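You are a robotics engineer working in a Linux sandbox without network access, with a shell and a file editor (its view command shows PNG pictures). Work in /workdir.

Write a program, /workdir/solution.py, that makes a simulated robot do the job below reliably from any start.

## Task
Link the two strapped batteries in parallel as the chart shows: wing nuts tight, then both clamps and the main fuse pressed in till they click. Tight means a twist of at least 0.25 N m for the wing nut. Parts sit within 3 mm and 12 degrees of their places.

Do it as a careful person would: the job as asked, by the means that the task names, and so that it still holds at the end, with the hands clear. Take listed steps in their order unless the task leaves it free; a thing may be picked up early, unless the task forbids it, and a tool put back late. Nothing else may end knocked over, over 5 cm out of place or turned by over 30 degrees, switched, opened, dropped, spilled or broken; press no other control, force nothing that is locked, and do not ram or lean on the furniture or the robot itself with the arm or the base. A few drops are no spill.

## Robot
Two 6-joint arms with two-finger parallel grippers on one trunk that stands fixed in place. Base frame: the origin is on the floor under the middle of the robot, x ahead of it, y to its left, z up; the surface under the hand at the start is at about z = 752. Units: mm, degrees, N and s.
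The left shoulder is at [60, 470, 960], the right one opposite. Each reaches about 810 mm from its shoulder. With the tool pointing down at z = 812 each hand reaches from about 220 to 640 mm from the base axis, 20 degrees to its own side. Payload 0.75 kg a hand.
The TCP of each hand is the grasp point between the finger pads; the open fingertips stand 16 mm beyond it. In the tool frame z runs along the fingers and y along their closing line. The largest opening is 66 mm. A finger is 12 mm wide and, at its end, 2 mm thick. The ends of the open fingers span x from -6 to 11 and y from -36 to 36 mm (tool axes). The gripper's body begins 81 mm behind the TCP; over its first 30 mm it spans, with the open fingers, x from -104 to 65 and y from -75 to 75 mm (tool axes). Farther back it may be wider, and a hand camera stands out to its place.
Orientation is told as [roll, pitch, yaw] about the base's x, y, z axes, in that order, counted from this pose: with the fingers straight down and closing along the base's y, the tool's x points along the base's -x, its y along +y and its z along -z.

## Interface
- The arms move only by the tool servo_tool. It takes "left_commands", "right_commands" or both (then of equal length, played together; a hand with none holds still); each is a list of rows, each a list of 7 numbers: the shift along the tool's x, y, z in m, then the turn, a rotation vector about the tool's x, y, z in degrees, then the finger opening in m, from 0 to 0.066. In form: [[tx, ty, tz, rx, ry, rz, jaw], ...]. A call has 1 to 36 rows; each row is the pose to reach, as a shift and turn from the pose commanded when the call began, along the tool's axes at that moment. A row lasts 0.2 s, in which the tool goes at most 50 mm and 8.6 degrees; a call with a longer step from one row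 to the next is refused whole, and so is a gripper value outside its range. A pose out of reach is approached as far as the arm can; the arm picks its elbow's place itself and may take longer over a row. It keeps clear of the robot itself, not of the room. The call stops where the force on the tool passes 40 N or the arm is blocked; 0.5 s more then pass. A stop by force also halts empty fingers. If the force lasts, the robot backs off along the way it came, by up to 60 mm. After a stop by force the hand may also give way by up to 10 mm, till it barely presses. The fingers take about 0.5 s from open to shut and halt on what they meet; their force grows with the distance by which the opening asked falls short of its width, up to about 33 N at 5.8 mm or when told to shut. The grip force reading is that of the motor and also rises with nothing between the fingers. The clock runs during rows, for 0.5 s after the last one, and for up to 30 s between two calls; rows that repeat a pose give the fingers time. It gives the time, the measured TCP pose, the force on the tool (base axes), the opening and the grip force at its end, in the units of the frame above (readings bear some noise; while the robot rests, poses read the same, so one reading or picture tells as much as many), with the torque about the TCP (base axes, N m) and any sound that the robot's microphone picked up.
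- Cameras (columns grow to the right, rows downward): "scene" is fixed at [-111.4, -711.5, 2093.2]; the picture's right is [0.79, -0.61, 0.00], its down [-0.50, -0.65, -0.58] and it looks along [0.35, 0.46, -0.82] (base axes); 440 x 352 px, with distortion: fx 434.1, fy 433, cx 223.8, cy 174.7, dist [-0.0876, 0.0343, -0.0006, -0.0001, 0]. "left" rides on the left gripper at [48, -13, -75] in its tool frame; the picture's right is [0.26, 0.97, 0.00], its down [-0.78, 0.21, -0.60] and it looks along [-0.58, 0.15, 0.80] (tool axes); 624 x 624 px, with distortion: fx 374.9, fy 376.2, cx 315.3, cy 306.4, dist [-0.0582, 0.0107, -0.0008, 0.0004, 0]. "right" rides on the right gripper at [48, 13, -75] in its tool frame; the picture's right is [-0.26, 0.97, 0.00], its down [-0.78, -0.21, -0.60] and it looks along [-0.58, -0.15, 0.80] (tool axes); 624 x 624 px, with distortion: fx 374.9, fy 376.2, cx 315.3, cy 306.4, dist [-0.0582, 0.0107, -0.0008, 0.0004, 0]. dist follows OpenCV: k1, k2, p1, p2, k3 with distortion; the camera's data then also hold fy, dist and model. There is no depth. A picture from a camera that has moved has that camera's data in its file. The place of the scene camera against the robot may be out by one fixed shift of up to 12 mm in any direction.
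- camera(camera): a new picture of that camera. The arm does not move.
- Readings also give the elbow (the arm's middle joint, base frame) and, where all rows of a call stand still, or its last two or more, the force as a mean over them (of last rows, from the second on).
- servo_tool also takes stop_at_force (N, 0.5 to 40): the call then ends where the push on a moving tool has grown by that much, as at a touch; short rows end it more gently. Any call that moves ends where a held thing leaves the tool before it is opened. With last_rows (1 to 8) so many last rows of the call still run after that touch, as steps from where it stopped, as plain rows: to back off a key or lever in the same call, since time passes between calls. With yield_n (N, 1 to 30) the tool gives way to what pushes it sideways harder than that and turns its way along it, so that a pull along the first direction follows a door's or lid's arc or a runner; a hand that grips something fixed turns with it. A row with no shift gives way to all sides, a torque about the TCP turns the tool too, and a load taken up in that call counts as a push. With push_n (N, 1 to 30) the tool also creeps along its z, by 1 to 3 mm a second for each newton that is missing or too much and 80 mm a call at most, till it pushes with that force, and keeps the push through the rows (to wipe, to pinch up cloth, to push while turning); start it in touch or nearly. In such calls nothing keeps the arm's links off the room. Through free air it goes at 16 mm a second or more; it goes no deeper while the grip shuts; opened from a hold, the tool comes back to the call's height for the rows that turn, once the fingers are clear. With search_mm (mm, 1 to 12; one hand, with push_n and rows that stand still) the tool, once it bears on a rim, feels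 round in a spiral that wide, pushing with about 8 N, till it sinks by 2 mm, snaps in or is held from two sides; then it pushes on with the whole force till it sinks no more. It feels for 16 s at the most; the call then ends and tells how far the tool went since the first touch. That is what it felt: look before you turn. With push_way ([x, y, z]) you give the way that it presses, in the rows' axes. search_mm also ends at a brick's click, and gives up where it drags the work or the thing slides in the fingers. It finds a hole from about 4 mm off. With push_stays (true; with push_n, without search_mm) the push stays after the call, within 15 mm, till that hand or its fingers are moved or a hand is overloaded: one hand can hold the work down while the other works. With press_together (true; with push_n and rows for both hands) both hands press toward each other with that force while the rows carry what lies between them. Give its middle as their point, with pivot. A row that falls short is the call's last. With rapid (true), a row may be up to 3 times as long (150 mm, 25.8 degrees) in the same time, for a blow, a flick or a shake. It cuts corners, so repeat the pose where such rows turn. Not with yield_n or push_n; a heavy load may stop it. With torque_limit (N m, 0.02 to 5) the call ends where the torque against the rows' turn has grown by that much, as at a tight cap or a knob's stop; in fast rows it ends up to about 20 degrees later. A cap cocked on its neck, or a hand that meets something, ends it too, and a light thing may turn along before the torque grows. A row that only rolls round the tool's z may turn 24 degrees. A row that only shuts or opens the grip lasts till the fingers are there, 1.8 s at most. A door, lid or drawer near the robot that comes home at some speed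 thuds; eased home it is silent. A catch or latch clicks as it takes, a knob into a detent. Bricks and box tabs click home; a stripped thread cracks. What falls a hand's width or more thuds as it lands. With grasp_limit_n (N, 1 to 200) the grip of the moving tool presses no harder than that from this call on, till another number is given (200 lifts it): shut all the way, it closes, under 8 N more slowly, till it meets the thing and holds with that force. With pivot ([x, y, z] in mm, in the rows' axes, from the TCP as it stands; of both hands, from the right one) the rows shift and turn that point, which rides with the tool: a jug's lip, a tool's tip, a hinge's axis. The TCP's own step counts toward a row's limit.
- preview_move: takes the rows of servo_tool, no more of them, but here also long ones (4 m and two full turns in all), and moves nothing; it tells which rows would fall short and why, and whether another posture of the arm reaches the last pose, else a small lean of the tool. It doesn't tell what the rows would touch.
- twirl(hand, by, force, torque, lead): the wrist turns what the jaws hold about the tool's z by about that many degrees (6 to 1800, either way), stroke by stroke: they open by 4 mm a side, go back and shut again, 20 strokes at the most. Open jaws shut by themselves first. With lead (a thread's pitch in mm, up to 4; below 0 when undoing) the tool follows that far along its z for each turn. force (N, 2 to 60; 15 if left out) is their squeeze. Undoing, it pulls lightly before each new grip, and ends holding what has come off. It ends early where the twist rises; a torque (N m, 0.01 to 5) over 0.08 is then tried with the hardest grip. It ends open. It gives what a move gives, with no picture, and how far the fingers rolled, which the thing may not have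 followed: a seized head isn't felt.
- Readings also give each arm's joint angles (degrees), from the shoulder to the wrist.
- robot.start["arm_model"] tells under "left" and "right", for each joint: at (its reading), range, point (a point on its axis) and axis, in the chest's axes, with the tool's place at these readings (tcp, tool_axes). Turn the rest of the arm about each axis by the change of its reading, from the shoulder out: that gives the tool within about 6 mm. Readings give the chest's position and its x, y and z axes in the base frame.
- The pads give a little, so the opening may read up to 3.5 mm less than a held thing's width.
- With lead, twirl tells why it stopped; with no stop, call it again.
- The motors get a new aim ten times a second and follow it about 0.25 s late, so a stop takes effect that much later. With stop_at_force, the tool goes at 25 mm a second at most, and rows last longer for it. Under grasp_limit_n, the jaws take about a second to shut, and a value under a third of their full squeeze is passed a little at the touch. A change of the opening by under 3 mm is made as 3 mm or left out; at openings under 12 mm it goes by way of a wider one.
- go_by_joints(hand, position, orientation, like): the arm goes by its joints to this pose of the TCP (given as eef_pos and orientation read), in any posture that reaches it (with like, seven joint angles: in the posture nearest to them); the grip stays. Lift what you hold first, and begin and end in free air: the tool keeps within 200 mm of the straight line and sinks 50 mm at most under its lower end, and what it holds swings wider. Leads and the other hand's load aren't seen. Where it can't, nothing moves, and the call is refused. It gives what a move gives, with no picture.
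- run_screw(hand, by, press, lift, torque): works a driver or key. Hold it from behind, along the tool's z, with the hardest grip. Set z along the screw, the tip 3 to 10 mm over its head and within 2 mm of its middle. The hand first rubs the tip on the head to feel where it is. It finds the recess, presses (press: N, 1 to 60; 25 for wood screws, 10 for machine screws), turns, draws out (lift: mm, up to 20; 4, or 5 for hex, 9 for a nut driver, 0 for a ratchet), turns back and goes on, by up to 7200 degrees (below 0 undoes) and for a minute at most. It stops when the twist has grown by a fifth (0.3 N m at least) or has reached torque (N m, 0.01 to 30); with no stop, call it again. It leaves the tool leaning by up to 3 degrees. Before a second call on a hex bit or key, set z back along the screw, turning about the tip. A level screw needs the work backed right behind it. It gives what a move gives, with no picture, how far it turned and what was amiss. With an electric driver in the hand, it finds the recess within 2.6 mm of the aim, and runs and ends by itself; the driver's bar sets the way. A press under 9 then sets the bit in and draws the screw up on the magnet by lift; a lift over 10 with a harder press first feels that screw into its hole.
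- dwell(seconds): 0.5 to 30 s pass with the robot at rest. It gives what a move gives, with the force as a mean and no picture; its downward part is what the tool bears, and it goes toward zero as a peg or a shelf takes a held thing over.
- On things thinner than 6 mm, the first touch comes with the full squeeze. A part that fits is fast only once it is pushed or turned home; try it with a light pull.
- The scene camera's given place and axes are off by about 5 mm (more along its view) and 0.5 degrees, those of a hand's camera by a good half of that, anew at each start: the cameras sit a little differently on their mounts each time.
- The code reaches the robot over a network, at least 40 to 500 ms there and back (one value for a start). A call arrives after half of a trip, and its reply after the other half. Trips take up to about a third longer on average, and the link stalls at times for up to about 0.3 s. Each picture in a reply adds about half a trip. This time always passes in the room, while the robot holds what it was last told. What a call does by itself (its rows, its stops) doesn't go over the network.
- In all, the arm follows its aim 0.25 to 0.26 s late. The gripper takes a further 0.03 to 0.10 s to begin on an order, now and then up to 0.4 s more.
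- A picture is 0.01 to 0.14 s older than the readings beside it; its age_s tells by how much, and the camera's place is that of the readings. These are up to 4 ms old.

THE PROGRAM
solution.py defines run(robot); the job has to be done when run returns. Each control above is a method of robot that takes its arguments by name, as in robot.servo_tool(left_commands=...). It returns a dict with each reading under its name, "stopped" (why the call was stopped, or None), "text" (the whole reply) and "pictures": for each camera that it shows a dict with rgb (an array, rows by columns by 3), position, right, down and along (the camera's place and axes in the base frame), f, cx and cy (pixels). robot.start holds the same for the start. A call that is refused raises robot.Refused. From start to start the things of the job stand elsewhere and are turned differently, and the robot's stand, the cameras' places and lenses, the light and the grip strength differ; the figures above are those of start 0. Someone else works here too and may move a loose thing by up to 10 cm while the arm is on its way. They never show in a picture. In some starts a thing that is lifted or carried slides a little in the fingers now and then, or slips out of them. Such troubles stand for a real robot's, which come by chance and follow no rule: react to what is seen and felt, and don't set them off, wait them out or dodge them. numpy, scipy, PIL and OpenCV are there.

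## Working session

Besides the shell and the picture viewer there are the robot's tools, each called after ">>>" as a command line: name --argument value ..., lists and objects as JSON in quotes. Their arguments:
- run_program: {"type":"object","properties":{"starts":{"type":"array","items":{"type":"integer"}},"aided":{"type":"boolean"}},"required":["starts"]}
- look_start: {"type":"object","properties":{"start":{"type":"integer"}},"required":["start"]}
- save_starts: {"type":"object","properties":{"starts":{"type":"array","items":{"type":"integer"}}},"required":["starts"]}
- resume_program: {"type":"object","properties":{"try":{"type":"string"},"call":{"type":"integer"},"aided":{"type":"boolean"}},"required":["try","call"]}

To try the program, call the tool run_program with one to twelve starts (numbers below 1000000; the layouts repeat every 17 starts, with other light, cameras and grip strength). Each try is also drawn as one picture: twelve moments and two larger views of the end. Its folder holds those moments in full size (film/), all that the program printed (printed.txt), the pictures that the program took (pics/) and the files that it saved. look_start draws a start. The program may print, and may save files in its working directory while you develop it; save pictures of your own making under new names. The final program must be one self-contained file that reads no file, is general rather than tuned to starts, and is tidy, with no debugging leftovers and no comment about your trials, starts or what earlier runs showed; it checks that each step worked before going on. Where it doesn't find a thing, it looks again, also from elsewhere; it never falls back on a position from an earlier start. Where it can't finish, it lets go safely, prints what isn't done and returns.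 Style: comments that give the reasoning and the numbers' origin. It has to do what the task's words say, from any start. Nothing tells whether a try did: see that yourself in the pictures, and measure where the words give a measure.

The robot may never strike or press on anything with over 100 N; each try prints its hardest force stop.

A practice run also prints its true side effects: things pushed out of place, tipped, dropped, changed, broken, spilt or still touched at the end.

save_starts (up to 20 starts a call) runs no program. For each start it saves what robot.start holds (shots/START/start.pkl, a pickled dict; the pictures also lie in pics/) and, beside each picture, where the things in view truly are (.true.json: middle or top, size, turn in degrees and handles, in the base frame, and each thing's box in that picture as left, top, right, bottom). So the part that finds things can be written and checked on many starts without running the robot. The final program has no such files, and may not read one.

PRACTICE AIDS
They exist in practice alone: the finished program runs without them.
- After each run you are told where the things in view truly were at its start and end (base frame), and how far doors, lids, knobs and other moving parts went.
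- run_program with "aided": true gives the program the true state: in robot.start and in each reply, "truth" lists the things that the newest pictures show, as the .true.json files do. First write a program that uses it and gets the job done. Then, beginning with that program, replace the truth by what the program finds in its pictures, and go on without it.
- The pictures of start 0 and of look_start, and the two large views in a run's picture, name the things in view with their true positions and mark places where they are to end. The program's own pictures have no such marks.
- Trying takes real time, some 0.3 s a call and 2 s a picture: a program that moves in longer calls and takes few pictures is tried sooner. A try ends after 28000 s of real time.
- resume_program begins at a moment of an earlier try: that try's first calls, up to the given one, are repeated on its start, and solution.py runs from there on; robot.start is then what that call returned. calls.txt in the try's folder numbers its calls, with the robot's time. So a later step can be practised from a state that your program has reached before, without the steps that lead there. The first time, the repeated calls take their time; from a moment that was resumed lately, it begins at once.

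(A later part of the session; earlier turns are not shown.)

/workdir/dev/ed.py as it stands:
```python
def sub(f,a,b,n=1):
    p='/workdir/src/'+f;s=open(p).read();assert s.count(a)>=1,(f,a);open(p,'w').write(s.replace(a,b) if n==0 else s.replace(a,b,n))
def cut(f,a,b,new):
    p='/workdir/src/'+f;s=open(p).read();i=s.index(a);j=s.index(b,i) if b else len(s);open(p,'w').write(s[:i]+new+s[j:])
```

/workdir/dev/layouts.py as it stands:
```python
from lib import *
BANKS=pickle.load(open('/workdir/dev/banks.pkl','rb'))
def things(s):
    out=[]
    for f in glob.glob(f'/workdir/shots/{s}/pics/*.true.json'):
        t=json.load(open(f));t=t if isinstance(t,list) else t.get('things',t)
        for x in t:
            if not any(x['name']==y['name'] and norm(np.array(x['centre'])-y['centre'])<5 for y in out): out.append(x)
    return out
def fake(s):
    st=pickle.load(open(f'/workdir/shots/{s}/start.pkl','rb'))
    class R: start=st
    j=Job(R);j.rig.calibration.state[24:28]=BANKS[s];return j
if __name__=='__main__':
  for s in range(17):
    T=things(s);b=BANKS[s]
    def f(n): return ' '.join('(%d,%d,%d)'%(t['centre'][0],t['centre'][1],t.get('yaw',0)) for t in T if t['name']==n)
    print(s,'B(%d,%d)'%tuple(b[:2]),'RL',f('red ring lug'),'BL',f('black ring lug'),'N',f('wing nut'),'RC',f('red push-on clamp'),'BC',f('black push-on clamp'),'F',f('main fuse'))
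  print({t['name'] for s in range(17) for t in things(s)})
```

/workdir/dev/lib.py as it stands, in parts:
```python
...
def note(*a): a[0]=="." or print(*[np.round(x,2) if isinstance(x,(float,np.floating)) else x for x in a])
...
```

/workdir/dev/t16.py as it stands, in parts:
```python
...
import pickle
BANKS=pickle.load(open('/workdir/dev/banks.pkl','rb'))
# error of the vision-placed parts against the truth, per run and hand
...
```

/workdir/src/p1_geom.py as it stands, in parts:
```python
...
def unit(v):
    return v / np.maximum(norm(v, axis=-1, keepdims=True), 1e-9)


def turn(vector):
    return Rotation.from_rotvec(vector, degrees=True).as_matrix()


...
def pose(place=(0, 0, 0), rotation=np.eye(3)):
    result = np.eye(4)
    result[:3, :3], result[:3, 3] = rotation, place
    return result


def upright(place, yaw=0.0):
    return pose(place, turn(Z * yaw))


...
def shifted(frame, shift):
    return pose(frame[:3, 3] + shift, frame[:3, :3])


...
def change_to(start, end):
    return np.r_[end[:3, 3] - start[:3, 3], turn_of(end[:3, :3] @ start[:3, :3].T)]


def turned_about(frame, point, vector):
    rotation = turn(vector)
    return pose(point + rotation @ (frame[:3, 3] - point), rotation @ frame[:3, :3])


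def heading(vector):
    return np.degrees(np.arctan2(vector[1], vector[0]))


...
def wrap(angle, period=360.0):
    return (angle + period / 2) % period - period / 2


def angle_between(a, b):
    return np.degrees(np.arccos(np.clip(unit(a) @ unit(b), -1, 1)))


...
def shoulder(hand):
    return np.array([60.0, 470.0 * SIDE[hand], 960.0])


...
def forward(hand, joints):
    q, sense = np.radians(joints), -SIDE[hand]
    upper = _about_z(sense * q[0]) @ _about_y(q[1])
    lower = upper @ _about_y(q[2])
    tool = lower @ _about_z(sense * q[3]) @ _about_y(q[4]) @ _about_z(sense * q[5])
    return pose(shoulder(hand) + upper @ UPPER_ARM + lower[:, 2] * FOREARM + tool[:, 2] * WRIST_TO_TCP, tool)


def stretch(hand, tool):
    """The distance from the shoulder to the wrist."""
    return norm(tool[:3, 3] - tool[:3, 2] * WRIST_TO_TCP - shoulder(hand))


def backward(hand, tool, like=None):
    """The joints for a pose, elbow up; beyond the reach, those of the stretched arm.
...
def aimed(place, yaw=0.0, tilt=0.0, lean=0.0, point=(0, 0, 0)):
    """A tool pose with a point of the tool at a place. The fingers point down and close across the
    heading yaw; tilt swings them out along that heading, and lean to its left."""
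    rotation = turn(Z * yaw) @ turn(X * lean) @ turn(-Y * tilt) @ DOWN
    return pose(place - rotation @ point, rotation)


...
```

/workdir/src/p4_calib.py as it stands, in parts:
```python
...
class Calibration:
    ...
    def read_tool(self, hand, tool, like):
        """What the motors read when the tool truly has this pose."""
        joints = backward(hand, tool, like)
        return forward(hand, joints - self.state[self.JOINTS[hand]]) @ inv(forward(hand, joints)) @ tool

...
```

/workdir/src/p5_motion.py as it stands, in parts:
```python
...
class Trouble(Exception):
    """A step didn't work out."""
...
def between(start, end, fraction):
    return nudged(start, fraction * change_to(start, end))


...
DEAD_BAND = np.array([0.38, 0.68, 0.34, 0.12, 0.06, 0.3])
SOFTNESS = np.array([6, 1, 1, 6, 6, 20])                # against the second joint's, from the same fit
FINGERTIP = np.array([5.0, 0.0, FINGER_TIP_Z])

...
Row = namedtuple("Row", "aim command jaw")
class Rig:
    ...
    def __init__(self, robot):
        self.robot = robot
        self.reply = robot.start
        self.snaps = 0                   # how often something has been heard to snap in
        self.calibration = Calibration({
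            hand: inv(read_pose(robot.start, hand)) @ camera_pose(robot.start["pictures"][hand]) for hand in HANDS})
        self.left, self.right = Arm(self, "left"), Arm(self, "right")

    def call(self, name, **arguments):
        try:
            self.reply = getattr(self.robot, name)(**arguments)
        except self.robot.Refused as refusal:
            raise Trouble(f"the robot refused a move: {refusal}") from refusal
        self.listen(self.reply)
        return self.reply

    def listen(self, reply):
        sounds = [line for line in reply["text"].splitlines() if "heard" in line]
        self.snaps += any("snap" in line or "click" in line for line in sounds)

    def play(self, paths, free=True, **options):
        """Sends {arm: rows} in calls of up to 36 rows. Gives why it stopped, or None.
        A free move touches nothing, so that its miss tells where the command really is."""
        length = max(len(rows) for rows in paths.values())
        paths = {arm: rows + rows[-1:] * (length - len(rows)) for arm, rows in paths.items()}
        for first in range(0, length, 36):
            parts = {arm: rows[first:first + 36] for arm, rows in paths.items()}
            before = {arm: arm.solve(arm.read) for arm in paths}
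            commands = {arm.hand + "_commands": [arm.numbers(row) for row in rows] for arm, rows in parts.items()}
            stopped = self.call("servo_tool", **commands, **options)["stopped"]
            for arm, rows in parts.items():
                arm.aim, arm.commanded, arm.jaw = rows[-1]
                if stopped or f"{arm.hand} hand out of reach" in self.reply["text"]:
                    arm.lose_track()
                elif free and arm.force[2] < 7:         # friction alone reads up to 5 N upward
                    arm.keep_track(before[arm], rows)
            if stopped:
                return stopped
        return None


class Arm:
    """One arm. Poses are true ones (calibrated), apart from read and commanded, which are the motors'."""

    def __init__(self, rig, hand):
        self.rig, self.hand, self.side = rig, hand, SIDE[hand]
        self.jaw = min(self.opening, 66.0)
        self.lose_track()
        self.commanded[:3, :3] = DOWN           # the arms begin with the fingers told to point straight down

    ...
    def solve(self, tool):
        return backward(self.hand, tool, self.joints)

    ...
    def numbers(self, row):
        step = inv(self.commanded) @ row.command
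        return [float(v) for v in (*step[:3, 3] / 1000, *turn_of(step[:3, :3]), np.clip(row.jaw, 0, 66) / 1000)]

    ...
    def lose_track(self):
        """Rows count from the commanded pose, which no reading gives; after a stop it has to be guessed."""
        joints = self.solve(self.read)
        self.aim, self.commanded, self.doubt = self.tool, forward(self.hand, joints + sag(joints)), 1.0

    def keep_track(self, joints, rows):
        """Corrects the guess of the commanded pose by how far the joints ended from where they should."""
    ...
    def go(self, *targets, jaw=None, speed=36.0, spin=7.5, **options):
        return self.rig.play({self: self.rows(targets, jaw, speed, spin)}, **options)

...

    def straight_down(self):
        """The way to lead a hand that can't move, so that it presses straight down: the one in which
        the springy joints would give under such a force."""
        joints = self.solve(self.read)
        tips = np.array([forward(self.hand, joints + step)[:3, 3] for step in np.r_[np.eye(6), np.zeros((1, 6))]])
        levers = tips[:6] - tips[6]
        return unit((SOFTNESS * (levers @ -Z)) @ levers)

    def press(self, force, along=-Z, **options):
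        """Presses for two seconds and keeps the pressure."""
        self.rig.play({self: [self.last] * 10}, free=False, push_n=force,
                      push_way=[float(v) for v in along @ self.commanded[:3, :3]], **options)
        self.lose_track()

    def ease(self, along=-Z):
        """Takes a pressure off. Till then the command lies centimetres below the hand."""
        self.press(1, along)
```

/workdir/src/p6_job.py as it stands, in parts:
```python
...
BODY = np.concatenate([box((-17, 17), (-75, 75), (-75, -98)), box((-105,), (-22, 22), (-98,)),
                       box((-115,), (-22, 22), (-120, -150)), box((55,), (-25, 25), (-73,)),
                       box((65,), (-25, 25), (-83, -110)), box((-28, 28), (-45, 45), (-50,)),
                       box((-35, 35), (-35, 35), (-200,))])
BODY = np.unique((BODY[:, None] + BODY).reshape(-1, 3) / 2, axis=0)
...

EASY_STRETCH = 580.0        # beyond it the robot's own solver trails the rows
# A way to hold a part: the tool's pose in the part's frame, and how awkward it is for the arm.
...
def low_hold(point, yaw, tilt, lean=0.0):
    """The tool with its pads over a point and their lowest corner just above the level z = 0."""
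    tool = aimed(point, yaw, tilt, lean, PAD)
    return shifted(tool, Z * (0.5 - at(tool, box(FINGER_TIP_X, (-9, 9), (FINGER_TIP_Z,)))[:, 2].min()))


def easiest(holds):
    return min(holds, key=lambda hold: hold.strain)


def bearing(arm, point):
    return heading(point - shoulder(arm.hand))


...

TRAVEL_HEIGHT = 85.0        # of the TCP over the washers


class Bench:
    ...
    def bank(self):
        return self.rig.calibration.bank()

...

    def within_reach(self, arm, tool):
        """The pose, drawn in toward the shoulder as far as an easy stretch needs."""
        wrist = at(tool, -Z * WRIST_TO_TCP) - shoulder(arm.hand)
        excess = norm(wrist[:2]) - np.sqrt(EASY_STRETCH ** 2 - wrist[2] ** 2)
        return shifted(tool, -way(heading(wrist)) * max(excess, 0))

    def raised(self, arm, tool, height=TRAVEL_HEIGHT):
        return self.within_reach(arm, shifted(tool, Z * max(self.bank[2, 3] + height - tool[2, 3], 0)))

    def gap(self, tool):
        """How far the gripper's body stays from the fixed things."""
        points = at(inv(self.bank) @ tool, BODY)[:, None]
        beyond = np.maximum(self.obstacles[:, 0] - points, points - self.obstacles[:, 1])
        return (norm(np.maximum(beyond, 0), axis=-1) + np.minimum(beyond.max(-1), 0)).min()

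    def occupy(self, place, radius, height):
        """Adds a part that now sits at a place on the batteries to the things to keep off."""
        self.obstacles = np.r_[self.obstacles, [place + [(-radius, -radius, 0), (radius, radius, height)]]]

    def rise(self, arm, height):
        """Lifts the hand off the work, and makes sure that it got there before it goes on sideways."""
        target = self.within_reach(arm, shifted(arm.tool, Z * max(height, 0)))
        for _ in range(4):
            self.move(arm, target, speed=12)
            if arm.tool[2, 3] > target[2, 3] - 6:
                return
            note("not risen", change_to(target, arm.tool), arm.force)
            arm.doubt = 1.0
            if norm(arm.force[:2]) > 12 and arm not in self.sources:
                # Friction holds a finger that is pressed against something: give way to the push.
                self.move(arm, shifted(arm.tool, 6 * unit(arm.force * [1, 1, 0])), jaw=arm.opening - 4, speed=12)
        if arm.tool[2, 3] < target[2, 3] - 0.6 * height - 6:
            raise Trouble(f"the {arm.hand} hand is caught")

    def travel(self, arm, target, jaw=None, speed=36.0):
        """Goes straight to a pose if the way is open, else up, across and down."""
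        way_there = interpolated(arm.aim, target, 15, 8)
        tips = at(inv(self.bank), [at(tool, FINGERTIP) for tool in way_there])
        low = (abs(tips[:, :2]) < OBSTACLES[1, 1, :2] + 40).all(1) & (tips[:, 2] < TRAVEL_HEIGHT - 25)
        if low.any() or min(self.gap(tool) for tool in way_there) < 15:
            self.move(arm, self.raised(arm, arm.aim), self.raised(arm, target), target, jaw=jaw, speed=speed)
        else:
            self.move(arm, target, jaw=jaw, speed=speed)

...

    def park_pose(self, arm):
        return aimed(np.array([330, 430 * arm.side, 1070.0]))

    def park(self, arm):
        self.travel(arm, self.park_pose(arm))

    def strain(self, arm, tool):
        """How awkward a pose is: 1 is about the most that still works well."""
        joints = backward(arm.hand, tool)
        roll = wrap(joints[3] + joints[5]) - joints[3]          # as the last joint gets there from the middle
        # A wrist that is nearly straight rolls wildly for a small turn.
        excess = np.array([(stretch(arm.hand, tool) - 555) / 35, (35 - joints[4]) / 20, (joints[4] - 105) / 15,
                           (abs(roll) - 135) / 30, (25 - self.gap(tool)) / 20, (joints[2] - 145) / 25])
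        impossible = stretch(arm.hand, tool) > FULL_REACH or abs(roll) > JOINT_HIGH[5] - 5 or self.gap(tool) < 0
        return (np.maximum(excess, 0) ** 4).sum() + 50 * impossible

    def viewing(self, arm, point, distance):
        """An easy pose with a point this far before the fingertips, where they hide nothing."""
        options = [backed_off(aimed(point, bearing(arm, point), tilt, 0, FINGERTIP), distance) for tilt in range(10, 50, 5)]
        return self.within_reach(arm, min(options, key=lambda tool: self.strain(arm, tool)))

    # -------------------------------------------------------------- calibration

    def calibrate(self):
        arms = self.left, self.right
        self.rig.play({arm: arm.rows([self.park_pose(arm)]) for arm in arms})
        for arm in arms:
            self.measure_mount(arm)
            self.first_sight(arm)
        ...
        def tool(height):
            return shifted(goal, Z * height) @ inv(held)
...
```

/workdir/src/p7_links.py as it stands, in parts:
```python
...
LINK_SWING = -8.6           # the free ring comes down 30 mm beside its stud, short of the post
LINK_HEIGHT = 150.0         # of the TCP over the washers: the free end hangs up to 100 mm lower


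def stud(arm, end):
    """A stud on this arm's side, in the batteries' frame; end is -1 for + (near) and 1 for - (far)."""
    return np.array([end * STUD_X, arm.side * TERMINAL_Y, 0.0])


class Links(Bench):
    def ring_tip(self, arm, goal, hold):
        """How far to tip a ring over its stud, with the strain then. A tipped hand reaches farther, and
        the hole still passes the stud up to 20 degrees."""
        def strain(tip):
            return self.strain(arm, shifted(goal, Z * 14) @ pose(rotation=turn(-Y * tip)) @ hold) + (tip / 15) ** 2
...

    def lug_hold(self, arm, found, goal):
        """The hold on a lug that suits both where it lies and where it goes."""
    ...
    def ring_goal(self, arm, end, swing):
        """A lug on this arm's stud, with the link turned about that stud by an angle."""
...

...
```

```bash
cd /workdir; cp -r src dev/src_048; cat > /tmp/e.py <<'E'
import sys; sys.path.insert(0,'/workdir/dev')
from ed import *
f='p5_motion.py'
sub(f,'''SOFTNESS = np.array([6, 1, 1, 6, 6, 20])                # against the second joint's, from the same fit
''','''STIFFNESS = np.array([1.4, 8.2, 8.2, 1.4, 1.4, 0.4])    # N m a degree, from pushes against fixed things
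''')
sub(f,'''        self.snaps = 0                   # how often something has been heard to snap in
''','''        self.snaps = self.pops = 0       # how often something has been heard to snap in, and to come off
''')
sub(f,'''        self.snaps += any("snap" in line or "click" in line for line in sounds)
''','''        self.snaps += any("snap" in line or "click" in line for line in sounds)
        self.pops += any("pop" in line for line in sounds)
''')
cut(f,'''        for first in range(0, length, 36):''','''class Arm:''','''        before = {arm: arm.solve(arm.read) for arm in paths}
        for first in range(0, length, 36):
            parts = {arm: rows[first:first + 36] for arm, rows in paths.items()}
            commands = {arm.hand + "_commands": [arm.numbers(row) for row in rows] for arm, rows in parts.items()}
            stopped = self.call("servo_tool", **commands, **options)["stopped"]
            lost = [arm for arm in paths if stopped or f"{arm.hand} hand out of reach" in self.reply["text"]]
            for arm, rows in parts.items():
                arm.aim, arm.commanded, arm.jaw = rows[-1]
            if lost:
                break
        for arm, rows in paths.items():
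            if arm in lost:
                arm.lose_track()
            elif free and arm.force[2] < 7:             # friction alone reads up to 5 N upward
                arm.keep_track(before[arm], rows[:first + 36])
        return stopped


''')
cut(f,'''    def straight_down(self):''',None,'''    def press(self, force, along=-Z, **options):
        """Presses for two seconds and keeps the pressure."""
        self.rig.play({self: [self.last] * 10}, free=False, push_n=force,
                      push_way=[float(v) for v in along @ self.commanded[:3, :3]], **options)
        self.lose_track()

    def ease(self, axes=(1, 1, 1)):
        """Takes the pressure off along these axes. After a press the command lies centimetres from the hand,
        which would spring there as the fingers open; how far follows from the force and the joints' stiffness."""
        for _ in range(6):
            force, joints = self.force * axes, self.solve(self.read)
            if norm(force) < 3:
                break
            tips = np.array([forward(self.hand, joints + step)[:3, 3] for step in np.r_[np.eye(6), np.zeros((1, 6))]])
            levers = tips[:6] - tips[6]                                     # mm a degree
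            shift = (np.degrees(levers) @ force / 1000 / STIFFNESS) @ levers
            # A hand that can't turn is stiffer than this, so each step goes only part of the way.
            eased = shifted(self.commanded, 0.6 * shift / max(1, norm(shift) / 25))
            self.rig.play({self: [Row(self.aim, eased, self.jaw)]}, free=False)
            note(".", "ease", force, shift, self.force, self.tool[:3, 3])
        self.lose_track()
''')

f='p6_job.py'
sub(f,'''EASY_STRETCH = 580.0 ''','''# The robot keeps its gripper out of this box round the arm's own base (from the shoulder; from preview_move).
ARM_BASE = np.array([[(-200, -150, -400), (122, 150, -60)]], float)

EASY_STRETCH = 580.0 ''')
sub(f,'''def easiest(holds):''','''def distance_to(boxes, points):
    """The least distance of any point from any box; below zero inside one."""
    beyond = np.maximum(boxes[:, 0] - points[:, None], points[:, None] - boxes[:, 1])
    return (norm(np.maximum(beyond, 0), axis=-1) + np.minimum(beyond.max(-1), 0)).min()


def spin_of(joints):
    """How far the hand is turned about the forearm, by the wrist's two rolling joints together."""
    return wrap(joints[3] + joints[5])


def easiest(holds):''')
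cut(f,'''    def within_reach(self''','''    def raised(''','''    def within_reach(self, arm, tool):
        """The pose, drawn in as far as an easy stretch needs, or moved out of the way of the arm's base."""
        wrist = at(tool, -Z * WRIST_TO_TCP) - shoulder(arm.hand)
        excess = norm(wrist[:2]) - np.sqrt(EASY_STRETCH ** 2 - wrist[2] ** 2)
        return shifted(tool, X * max(4 - self.base_gap(arm, tool), 0) - way(heading(wrist)) * max(excess, 0))

''')
cut(f,'''        points = at(inv(self.bank) @ tool, BODY)[:, None]''','''    def occupy(''','''        return distance_to(self.obstacles, at(inv(self.bank) @ tool, BODY))

    def base_gap(self, arm, tool):
        """How far it stays from the arm's base, as the robot reckons it."""
        if tool[0, 3] > 420:
            return 50.0
        return distance_to(ARM_BASE + shoulder(arm.hand), at(self.rig.calibration.read_tool(arm.hand, tool, None), BODY))

''')
sub(f,'''        target = self.within_reach(arm, shifted(arm.tool, Z * max(height, 0)))
        for _ in range(4):
            self.move(arm, target, speed=12)
''','''        back = -arm.tool[:3, 2] * [1, 1, 0] * min(max(height, 0), 30) * drawing
        target = self.within_reach(arm, shifted(arm.tool, Z * max(height, 0) + back))
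        for _ in range(4):
            arm.go(target, speed=12)
''')
sub(f,'''    def rise(self, arm, height):
        """Lifts the hand off the work, and makes sure that it got there before it goes on sideways."""''','''    def rise(self, arm, height, drawing=0.0):
        """Lifts the hand off the work, drawing it back along the fingers by a share of that, and makes sure
        that it got there before it goes on sideways."""''')
sub(f,'''                self.move(arm, shifted(arm.tool, 6 * unit(arm.force * [1, 1, 0])), jaw=arm.opening - 4, speed=12)''','''                arm.go(shifted(arm.tool, 6 * unit(arm.force * [1, 1, 0])), jaw=arm.opening - 4, speed=12)''')
cut(f,'''        if low.any() or min(self.gap''','''    def park_pose(''','''        over = [self.raised(arm, arm.aim), self.raised(arm, target)]
        if abs(spin_of(backward(arm.hand, target)) - spin_of(arm.joints)) > 160:
            # The shortest turn might lead past the last joint's end, so the hand faces ahead in between.
            middle = (over[0][:3, 3] + over[1][:3, 3]) / 2
            over.insert(1, self.within_reach(arm, aimed(middle, bearing(arm, middle), 10)))
        if len(over) > 2 or low.any() or min(self.gap(tool) for tool in way_there) < 15:
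            self.move(arm, *over, target, jaw=jaw, speed=speed)
        else:
            self.move(arm, target, jaw=jaw, speed=speed)

    def move(self, arm, *targets, **options):
        stopped = arm.go(*targets, **options)
        if stopped:
            raise Trouble(f"the {arm.hand} arm was stopped: {stopped}")
        if norm(change_to(arm.tool, targets[-1])) > 35:
            raise Trouble(f"the {arm.hand} arm fell short of a pose")

''')
cut(f,'''    def park(self, arm):''','''    def viewing(''','''    def park(self, arm):
        self.travel(arm, self.park_pose(arm))
        if abs(arm.joints[3]) > 90:
            self.unwind(arm)

    def unwind(self, arm):
        """Goes to the parking place by the joints, which frees a wrist that has turned over or hit an end."""
        self.rise(arm, self.bank[2, 3] + LIFTED - arm.tool[2, 3])
        parked = self.park_pose(arm)
        self.rig.call("go_by_joints", hand=arm.hand, position=parked[:3, 3].tolist(), orientation=[0, 0, 0],
                      like=np.insert(backward(arm.hand, parked), 2, 0).tolist())
        arm.lose_track()

    def strain(self, arm, tool):
        """How awkward a pose is: 1 is about the most that still works well."""
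        joints, reach = backward(arm.hand, tool), stretch(arm.hand, tool)
        gap, base_gap = self.gap(tool), self.base_gap(arm, tool)
        roll = spin_of(joints) - joints[3]                      # as the last joint gets there from the middle
        # A wrist that is nearly straight rolls wildly for a small turn, and may turn over.
        excess = np.array([(reach - 555) / 35, (35 - joints[4]) / 20, (joints[4] - 105) / 15, (abs(roll) - 135) / 30,
                           (abs(joints[3]) - 70) / 25, (25 - gap) / 20, (15 - base_gap) / 12, (joints[2] - 145) / 25])
        impossible = reach > FULL_REACH or abs(roll) > JOINT_HIGH[5] - 5 or min(gap, base_gap) < 0
        return (np.maximum(excess, 0) ** 4).sum() + 50 * impossible

''')
sub(f,'''TRAVEL_HEIGHT = 85.0        # of the TCP over the washers
''','''TRAVEL_HEIGHT = 85.0        # of the TCP over the washers
LIFTED = 150.0              # likewise, with a link that hangs 100 mm lower, or for a move that may sink by 50
''')
sub('p7_links.py','''LINK_HEIGHT = 150.0         # of the TCP over the washers: the free end hangs up to 100 mm lower
''','')
sub('p7_links.py','LINK_HEIGHT','LIFTED',0)
E
python /tmp/e.py; python dev/t14.py | head -17
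```

```text
0 red 0.01 tilt 6 | bla 0.11 tilt 26 | N 8.2/0.1/0.0 | N 0.2/0.0/0.0 | N 0.0/0.0/0.0 | N 0.0/0.0/0.0
1 red 0.01 tilt 2 | bla 1.11 tilt 39 | N 0.2/0.1/0.0 | N 0.2/0.0/0.0 | N 0.1/0.1/0.0 | N 0.1/0.0/0.0
2 red 0.06 tilt 2 | bla 2.86 tilt 43 | N 0.1/0.0/0.0 | N 0.1/0.0/0.0 | N 0.2/0.1/0.0 | N 0.2/0.1/0.0
3 red 0.02 tilt 6 | bla 2.63 tilt 51 | N 0.1/0.0/0.0 | N 0.1/0.1/0.0 | N 0.5/0.1/0.0 | N 29.0/0.2/0.0
4 red 0.01 tilt 10 | bla 1.30 tilt 51 | N 1.9/0.0/0.0 | N 0.4/0.1/0.0 | N 0.2/0.0/0.0 | N 0.2/0.0/0.0
5 red 0.02 tilt 10 | bla 0.18 tilt 26 | N 0.2/0.0/0.0 | N 0.2/0.2/0.0 | N 0.1/0.0/0.0 | N 0.0/0.0/0.0
6 red 0.04 tilt 18 | bla 0.13 tilt 26 | N 0.2/0.0/0.0 | N 0.2/0.0/0.0 | N 0.0/0.0/0.0 | N 0.0/0.0/0.0
7 red 0.02 tilt 10 | bla 1.79 tilt 12 | N 2.5/0.0/0.0 | N 0.9/0.0/0.0 | N 0.1/0.1/0.0 | N 0.0/0.0/0.0
8 red 0.05 tilt 18 | bla 0.13 tilt 30 | N 21.5/0.0/0.0 | N 0.6/0.0/0.0 | N 0.1/0.1/0.0 | N 0.0/0.0/0.0
9 red 0.05 tilt 14 | bla 0.55 tilt 27 | N 0.1/0.0/0.0 | N 0.2/0.1/0.0 | N 0.1/0.0/0.0 | N 0.0/0.0/0.0
10 red 0.03 tilt 14 | bla 0.19 tilt 30 | N 0.3/0.1/0.0 | N 8.6/0.2/0.0 | N 0.1/0.1/0.0 | N 0.1/0.0/0.0
11 red 0.02 tilt 6 | bla 1.75 tilt 50 | N 0.1/0.0/0.0 | N 0.1/0.0/0.0 | N 0.5/0.0/0.0 | N 216.0/2.9/0.0
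12 red 0.01 tilt 6 | bla 1.30 tilt 39 | N 0.2/0.0/0.0 | N 0.2/0.1/0.0 | N 0.2/0.0/0.0 | N 0.1/0.0/0.0
13 red 0.03 tilt 14 | bla 0.54 tilt 42 | N 0.2/0.0/0.0 | N 0.2/0.0/0.0 | N 0.1/0.0/0.0 | N 0.1/0.0/0.0
14 red 0.03 tilt 14 | bla 0.29 tilt 30 | N 0.3/0.1/0.0 | N 0.3/0.0/0.0 | N 0.1/0.0/0.0
15 red 0.04 tilt 18 | bla 2.62 tilt 43 | N 2.0/0.0/0.0 | N 1.9/0.0/0.0 | N 0.2/0.1/0.0 | N 1.4/0.0/0.0
16 red 0.03 tilt 10 | bla 0.21 tilt 30 | N 0.6/0.0/0.0 | N 0.1/0.0/0.0 | N 0.1/0.0/0.0 | N 0.1/0.0/0.0
```

```bash
cd /workdir; cat > dev/t23.py <<'E'
from harness import *
from layouts import things,fake
def chord(self,arm,goal,hold):
    def strain(tip):
        return self.strain(arm, turned_about(shifted(goal,Z*14),goal[:3,3]+Z*14,-self.bank[:3,1]*tip)@hold)+(tip/15)**2
    return min((strain(tip),tip) for tip in (0,5,10,15))
old=Links.ring_tip
for s in range(17):
    j=fake(s);T=things(s);out=[]
    for fn in(old,chord):
        Links.ring_tip=fn
        arm=j.left;goal=j.ring_goal(arm,1,LINK_SWING)
        for t in T:
            if t['name']=='black ring lug':
                c=np.array(t['centre']);f=upright(np.r_[c[:2],j.table+.6]-20.5*way(t['yaw']),t['yaw'])
                h=j.lug_hold(arm,f,goal)
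                if h.strain<1e9: out.append('first %.2f tilt %d tip %d'%(h.strain,angle_between(h.tool[:3,2],-Z),j.ring_tip(arm,goal,h.tool)[1]))
        arm=j.right;goal=j.ring_goal(arm,1,0);f=turned_about(goal,at(j.bank,stud(j.left,1)),Z*LINK_SWING)
        h=j.lug_hold(arm,f,goal);out.append('second %.2f tilt %d tip %d gap %d'%(h.strain,angle_between(h.tool[:3,2],-Z),j.ring_tip(arm,goal,h.tool)[1],j.gap(f@h.tool)))
    print(s,' | '.join(out))
E
python dev/t23.py
```

```text
0 first 0.11 tilt 26 tip 0 | second 0.26 tilt 46 tip 0 gap 16 | first 0.11 tilt 26 tip 0 | second 0.26 tilt 46 tip 0 gap 16
1 first 1.11 tilt 39 tip 10 | second 0.32 tilt 46 tip 0 gap 16 | first 1.00 tilt 39 tip 10 | second 0.32 tilt 46 tip 0 gap 16
2 first 2.86 tilt 43 tip 15 | second 0.12 tilt 34 tip 0 gap 30 | first 2.94 tilt 43 tip 15 | second 0.12 tilt 34 tip 0 gap 30
3 first 2.63 tilt 51 tip 15 | second 0.15 tilt 34 tip 0 gap 30 | first 2.41 tilt 51 tip 15 | second 0.15 tilt 34 tip 0 gap 30
4 first 1.30 tilt 51 tip 5 | second 1.81 tilt 51 tip 10 gap 7 | first 1.10 tilt 47 tip 10 | second 2.05 tilt 51 tip 10 gap 7
5 first 0.18 tilt 26 tip 0 | second 0.19 tilt 42 tip 0 gap 24 | first 0.18 tilt 22 tip 5 | second 0.19 tilt 42 tip 0 gap 24
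6 first 0.13 tilt 26 tip 0 | second 0.26 tilt 46 tip 0 gap 16 | first 0.13 tilt 26 tip 0 | second 0.26 tilt 46 tip 0 gap 16
7 first 1.79 tilt 12 tip 15 | second 0.26 tilt 46 tip 0 gap 16 | first 1.07 tilt 12 tip 10 | second 0.26 tilt 46 tip 0 gap 16
8 first 0.13 tilt 30 tip 0 | second 1.95 tilt 51 tip 10 gap 7 | first 0.13 tilt 30 tip 0 | second 2.35 tilt 51 tip 10 gap 7
9 first 0.55 tilt 27 tip 5 | second 0.19 tilt 42 tip 0 gap 24 | first 0.33 tilt 23 tip 5 | second 0.19 tilt 42 tip 0 gap 24
10 first 0.19 tilt 30 tip 0 | second 0.88 tilt 46 tip 10 gap 16 | first 0.19 tilt 30 tip 0 | second 1.05 tilt 50 tip 5 gap 9
11 first 1.75 tilt 50 tip 10 | second 0.12 tilt 34 tip 0 gap 30 | first 1.68 tilt 50 tip 15 | second 0.12 tilt 34 tip 0 gap 30
12 first 1.30 tilt 39 tip 10 | second 0.28 tilt 46 tip 0 gap 16 | first 1.15 tilt 39 tip 10 | second 0.28 tilt 46 tip 0 gap 16
13 first 0.54 tilt 42 tip 5 | second 0.30 tilt 46 tip 0 gap 16 | first 0.52 tilt 42 tip 5 | second 0.30 tilt 46 tip 0 gap 16
14 first 0.29 tilt 30 tip 5 | second 0.95 tilt 46 tip 10 gap 16 | first 0.26 tilt 30 tip 5 | second 1.12 tilt 47 tip 10 gap 15
15 first 2.62 tilt 43 tip 15 | second 4.55 tilt 51 tip 15 gap 5 | first 1.92 tilt 39 tip 15 | second 5.38 tilt 51 tip 15 gap 5
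16 first 0.21 tilt 30 tip 0 | second 0.08 tilt 26 tip 0 gap 36 | first 0.21 tilt 30 tip 0 | second 0.08 tilt 26 tip 0 gap 36
```

```bash
cd /workdir; cat > dev/t23.py <<'E'
from harness import *
from layouts import things,fake
for s in (15,8):
    j=fake(s);arm=j.right;goal=j.ring_goal(arm,1,0);f=turned_about(goal,at(j.bank,stud(j.left,1)),Z*LINK_SWING)
    for lean in(-20,-15,-10,-5,0,5,10):
      o=[]
      for tilt in (43,47,51,55):
        tool = low_hold(0 * X, 0, tilt, lean)
        tool = shifted(tool, X * (23 - at(tool, (FINGER_TIP_X[1], 0, FINGER_TIP_Z))[0]))
        g=turned_about(shifted(goal,Z*14),goal[:3,3]+Z*14,-j.bank[:3,1]*15)@tool
        g2=shifted(goal,Z*14)@pose(rotation=turn(-Y*15))@tool
        g3=shifted(goal,Z*4)@pose(rotation=turn(-Y*15))@tool
        o.append('t%d pick %d/%d chord %d/%d own %d/%d low gap %d'%(tilt,stretch('right',f@tool),j.gap(f@tool),stretch('right',g),j.gap(g),stretch('right',g2),j.gap(g2),j.gap(g3)))
      print(s,lean,' | '.join(o))
E
python dev/t23.py; grep -n "ring\|second\|Trouble\|==" runs/048_start15/out.txt | cut -c1-190 | sed -n 1,40p
```

```text
15 -20 t43 pick 605/11 chord 593/2 own 589/9 low gap 2 | t47 pick 594/7 chord 584/1 own 581/6 low gap 3 | t51 pick 583/2 chord 577/2 own 575/5 low gap -3 | t55 pick 573/-4 chord 571/-2 own 570/-1 low gap -11
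15 -15 t43 pick 609/15 chord 598/6 own 595/13 low gap 4 | t47 pick 597/11 chord 590/2 own 587/10 low gap 5 | t51 pick 586/4 chord 582/4 own 580/7 low gap -2 | t55 pick 576/-3 chord 576/4 own 574/0 low gap -9
15 -10 t43 pick 613/19 chord 604/10 own 601/17 low gap 8 | t47 pick 601/13 chord 595/6 own 593/13 low gap 7 | t51 pick 590/5 chord 587/4 own 586/9 low gap 0 | t55 pick 579/-1 chord 580/6 own 579/1 low gap -8
15 -5 t43 pick 617/22 chord 610/14 own 608/21 low gap 12 | t47 pick 605/15 chord 601/10 own 599/17 low gap 8 | t51 pick 593/7 chord 593/7 own 591/11 low gap 1 | t55 pick 583/0 chord 586/6 own 585/3 low gap -6
15 0 t43 pick 621/24 chord 617/17 own 615/24 low gap 16 | t47 pick 609/16 chord 607/13 own 606/20 low gap 10 | t51 pick 597/9 chord 599/10 own 598/12 low gap 2 | t55 pick 586/1 chord 591/8 own 591/4 low gap -5
15 5 t43 pick 625/26 chord 623/22 own 622/27 low gap 18 | t47 pick 613/19 chord 613/19 own 613/20 low gap 10 | t51 pick 601/11 chord 604/15 own 604/12 low gap 3 | t55 pick 590/4 chord 596/12 own 597/5 low gap -4
15 10 t43 pick 630/29 chord 630/27 own 629/26 low gap 16 | t47 pick 617/22 chord 620/23 own 620/18 low gap 9 | t51 pick 605/14 chord 611/20 own 611/11 low gap 2 | t55 pick 593/6 chord 602/16 own 603/4 low gap -4
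8 -20 t43 pick 596/11 chord 581/2 own 573/9 low gap 2 | t47 pick 584/7 chord 572/1 own 564/6 low gap 3 | t51 pick 572/2 chord 564/2 own 557/5 low gap -3 | t55 pick 561/-4 chord 556/-2 own 551/-1 low gap -11
8 -15 t43 pick 598/15 chord 585/6 own 577/13 low gap 4 | t47 pick 586/11 chord 576/2 own 568/10 low gap 5 | t51 pick 574/4 chord 567/4 own 561/7 low gap -2 | t55 pick 563/-3 chord 560/4 own 554/0 low gap -9
8 -10 t43 pick 600/19 chord 590/10 own 582/17 low gap 8 | t47 pick 588/13 chord 580/6 own 573/13 low gap 7 | t51 pick 576/5 chord 571/4 own 565/9 low gap 0 | t55 pick 565/-1 chord 563/6 own 558/1 low gap -8
8 -5 t43 pick 603/22 chord 594/14 own 587/21 low gap 12 | t47 pick 590/15 chord 584/10 own 578/17 low gap 8 | t51 pick 578/7 chord 575/7 own 570/11 low gap 1 | t55 pick 567/0 chord 567/6 own 563/3 low gap -6
8 0 t43 pick 605/24 chord 599/17 own 593/24 low gap 16 | t47 pick 593/16 chord 589/13 own 583/20 low gap 10 | t51 pick 580/9 chord 580/10 own 575/12 low gap 2 | t55 pick 569/1 chord 571/8 own 567/4 low gap -5
8 5 t43 pick 608/26 chord 605/22 own 598/27 low gap 18 | t47 pick 595/19 chord 594/19 own 589/20 low gap 10 | t51 pick 583/11 chord 585/15 own 580/12 low gap 3 | t55 pick 572/4 chord 576/12 own 572/5 low gap -4
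8 10 t43 pick 611/29 chord 610/27 own 605/26 low gap 16 | t47 pick 598/22 chord 599/23 own 594/18 low gap 9 | t51 pick 586/14 chord 589/20 own 585/11 low gap 2 | t55 pick 574/6 chord 580/16 own 577/4 low gap -4
1:[0 t0] == finding the batteries
8:[41 t61] == the red link
14:[67 t98] ring [-3.05  2.43 21.7 ] [-0.04  0.19 -0.42] [ 48.2  35.4  59.4  22.4  75.9 -63.4] 553.79
16:[71 t103] ring [0.56 0.99 7.05] [0.79 0.28 0.4 ] [ 47.7  35.9  61.3  22.9  73.9 -65.4] 550.05
17:[76 t108] ring left 0.72 85.01 [0.53 0.03 0.74]
18:[80 t118] second -4.3 0.81 96.08 [15.88 -1.6   0.61  2.48 -2.42 -3.34]
24:[94 t135] ring [-0.62 -1.11 22.43] [ 6.43 -4.84  1.56] [ 46.3  19.8  82.9   2.5  76.9 -70.9] 491.45
26:[100 t142] ring [0.9  1.01 8.52] [0.85 0.08 0.21] [ 42.3  19.5  85.7  10.8  73.7 -78.7] 482.41
27:[105 t147] ring left 0.72 85.36 [ 0.65 -0.57  2.38]
28:[109 t158] second -4.3 0.76 90.18 [16.47 -1.66  1.2  -3.65 -3.48  3.46]
29:[110 t163] == the black link
35:[136 t200] ring [ 0.86 -1.09 23.81] [-4.62 -1.95  0.19] [ 15.1  49.2  46.6  55.6  56.7 -74.8] 577.19
36:[142 t207] ring [ 0.5  -0.94  7.42] [-4.95 -1.8  -0.21] [ 14.9  50.1  48.3  57.3  55.8 -77.4] 574.68
37:[147 t212] ring left 0.6 70.0 [ 1.09 -1.07  1.29]
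38:[151 t221] second -4.3 0.55 64.4 [-16.41   2.58   0.33  -1.4    2.25  -4.17]
42:[165 t239] ring [-17.64  -0.55  22.31] [12.33 -7.16  0.35] [ 30.4  53.8  45.4  62.   32.9 -70.8] 579.67
44:[172 t247] ring [ 0.26  0.2  10.47] [13.49 -7.49 -0.12] [ 29.5  59.5  37.4  61.2  34.  -68.3] 590.81
48:[179 t256] ring left 0.43 32.02 [-0.48  1.41 -0.4 ]
49:[183 t265] second -4.3 0.44 51.5 [  5.2   -5.49  11.61   6.58   2.12 -16.74]
50:[186 t270] second -20 0.47 55.38 [ 32.58 -15.54  12.64   0.49   3.84  -6.36]
51:[189 t276] second 8 0.39 45.35 [ 51.75 -18.71   4.56  -4.34   0.05  18.96]
52:[189 t276] Trouble with the black link: the free black lug was not picked up.
53:[192 t284] == the black link
54:[195 t288] second -4.3 0.42 49.3 [  9.33  -1.44   5.41   4.03   4.74 -16.38]
55:[198 t294] second -20 0.51 60.11 [ 28.32 -10.93  14.19   0.33   5.31  -5.2 ]
56:[202 t305] second -4.3 0.38 44.73 [34.71  2.55 15.52 -4.28  2.01 27.65]
57:[205 t310] second -20 0.26 29.97 [37.46  0.09 -4.28  0.49  1.16  1.56]
58:[208 t316] second 8 0.45 52.8 [23.97 10.22 13.46 -2.12  1.48 13.39]
79:[269 t436] Trouble with the black link: the black lug was not picked up.
80:[272 t443] == the black link
81:[275 t448] second -4.3 0.44 51.91 [  3.63  -3.4   12.93   4.2    2.51 -17.94]
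82:[278 t453] second -20 0.48 57.54 [ 32.38 -15.27  12.37   0.14   4.54  -6.36]
83:[281 t458] second 8 0.38 44.55 [ 32.27   2.54  16.09   4.61   2.79 -10.8 ]
84:[285 t469] second -4.3 0.36 42.77 [31.94  3.86 12.46  3.13  7.01 18.66]
85:[288 t474] second -20 0.29 29.65 [38.68  0.15 -4.98 -1.48  2.12 -6.24]
86:[291 t480] second 8 0.48 57.22 [23.64  8.18 13.27 -1.3   3.12 14.37]
107:[352 t592] Trouble with the black link: the black lug was not picked up.
108:[355 t600] == the black link
109:[358 t604] second -4.3 0.43 51.59 [ 10.59  -3.68   6.65   1.82  -1.12 -22.34]
110:[361 t609] second -20 0.48 57.05 [ 32.02 -15.08  12.26   0.25   3.2   -6.64]
```

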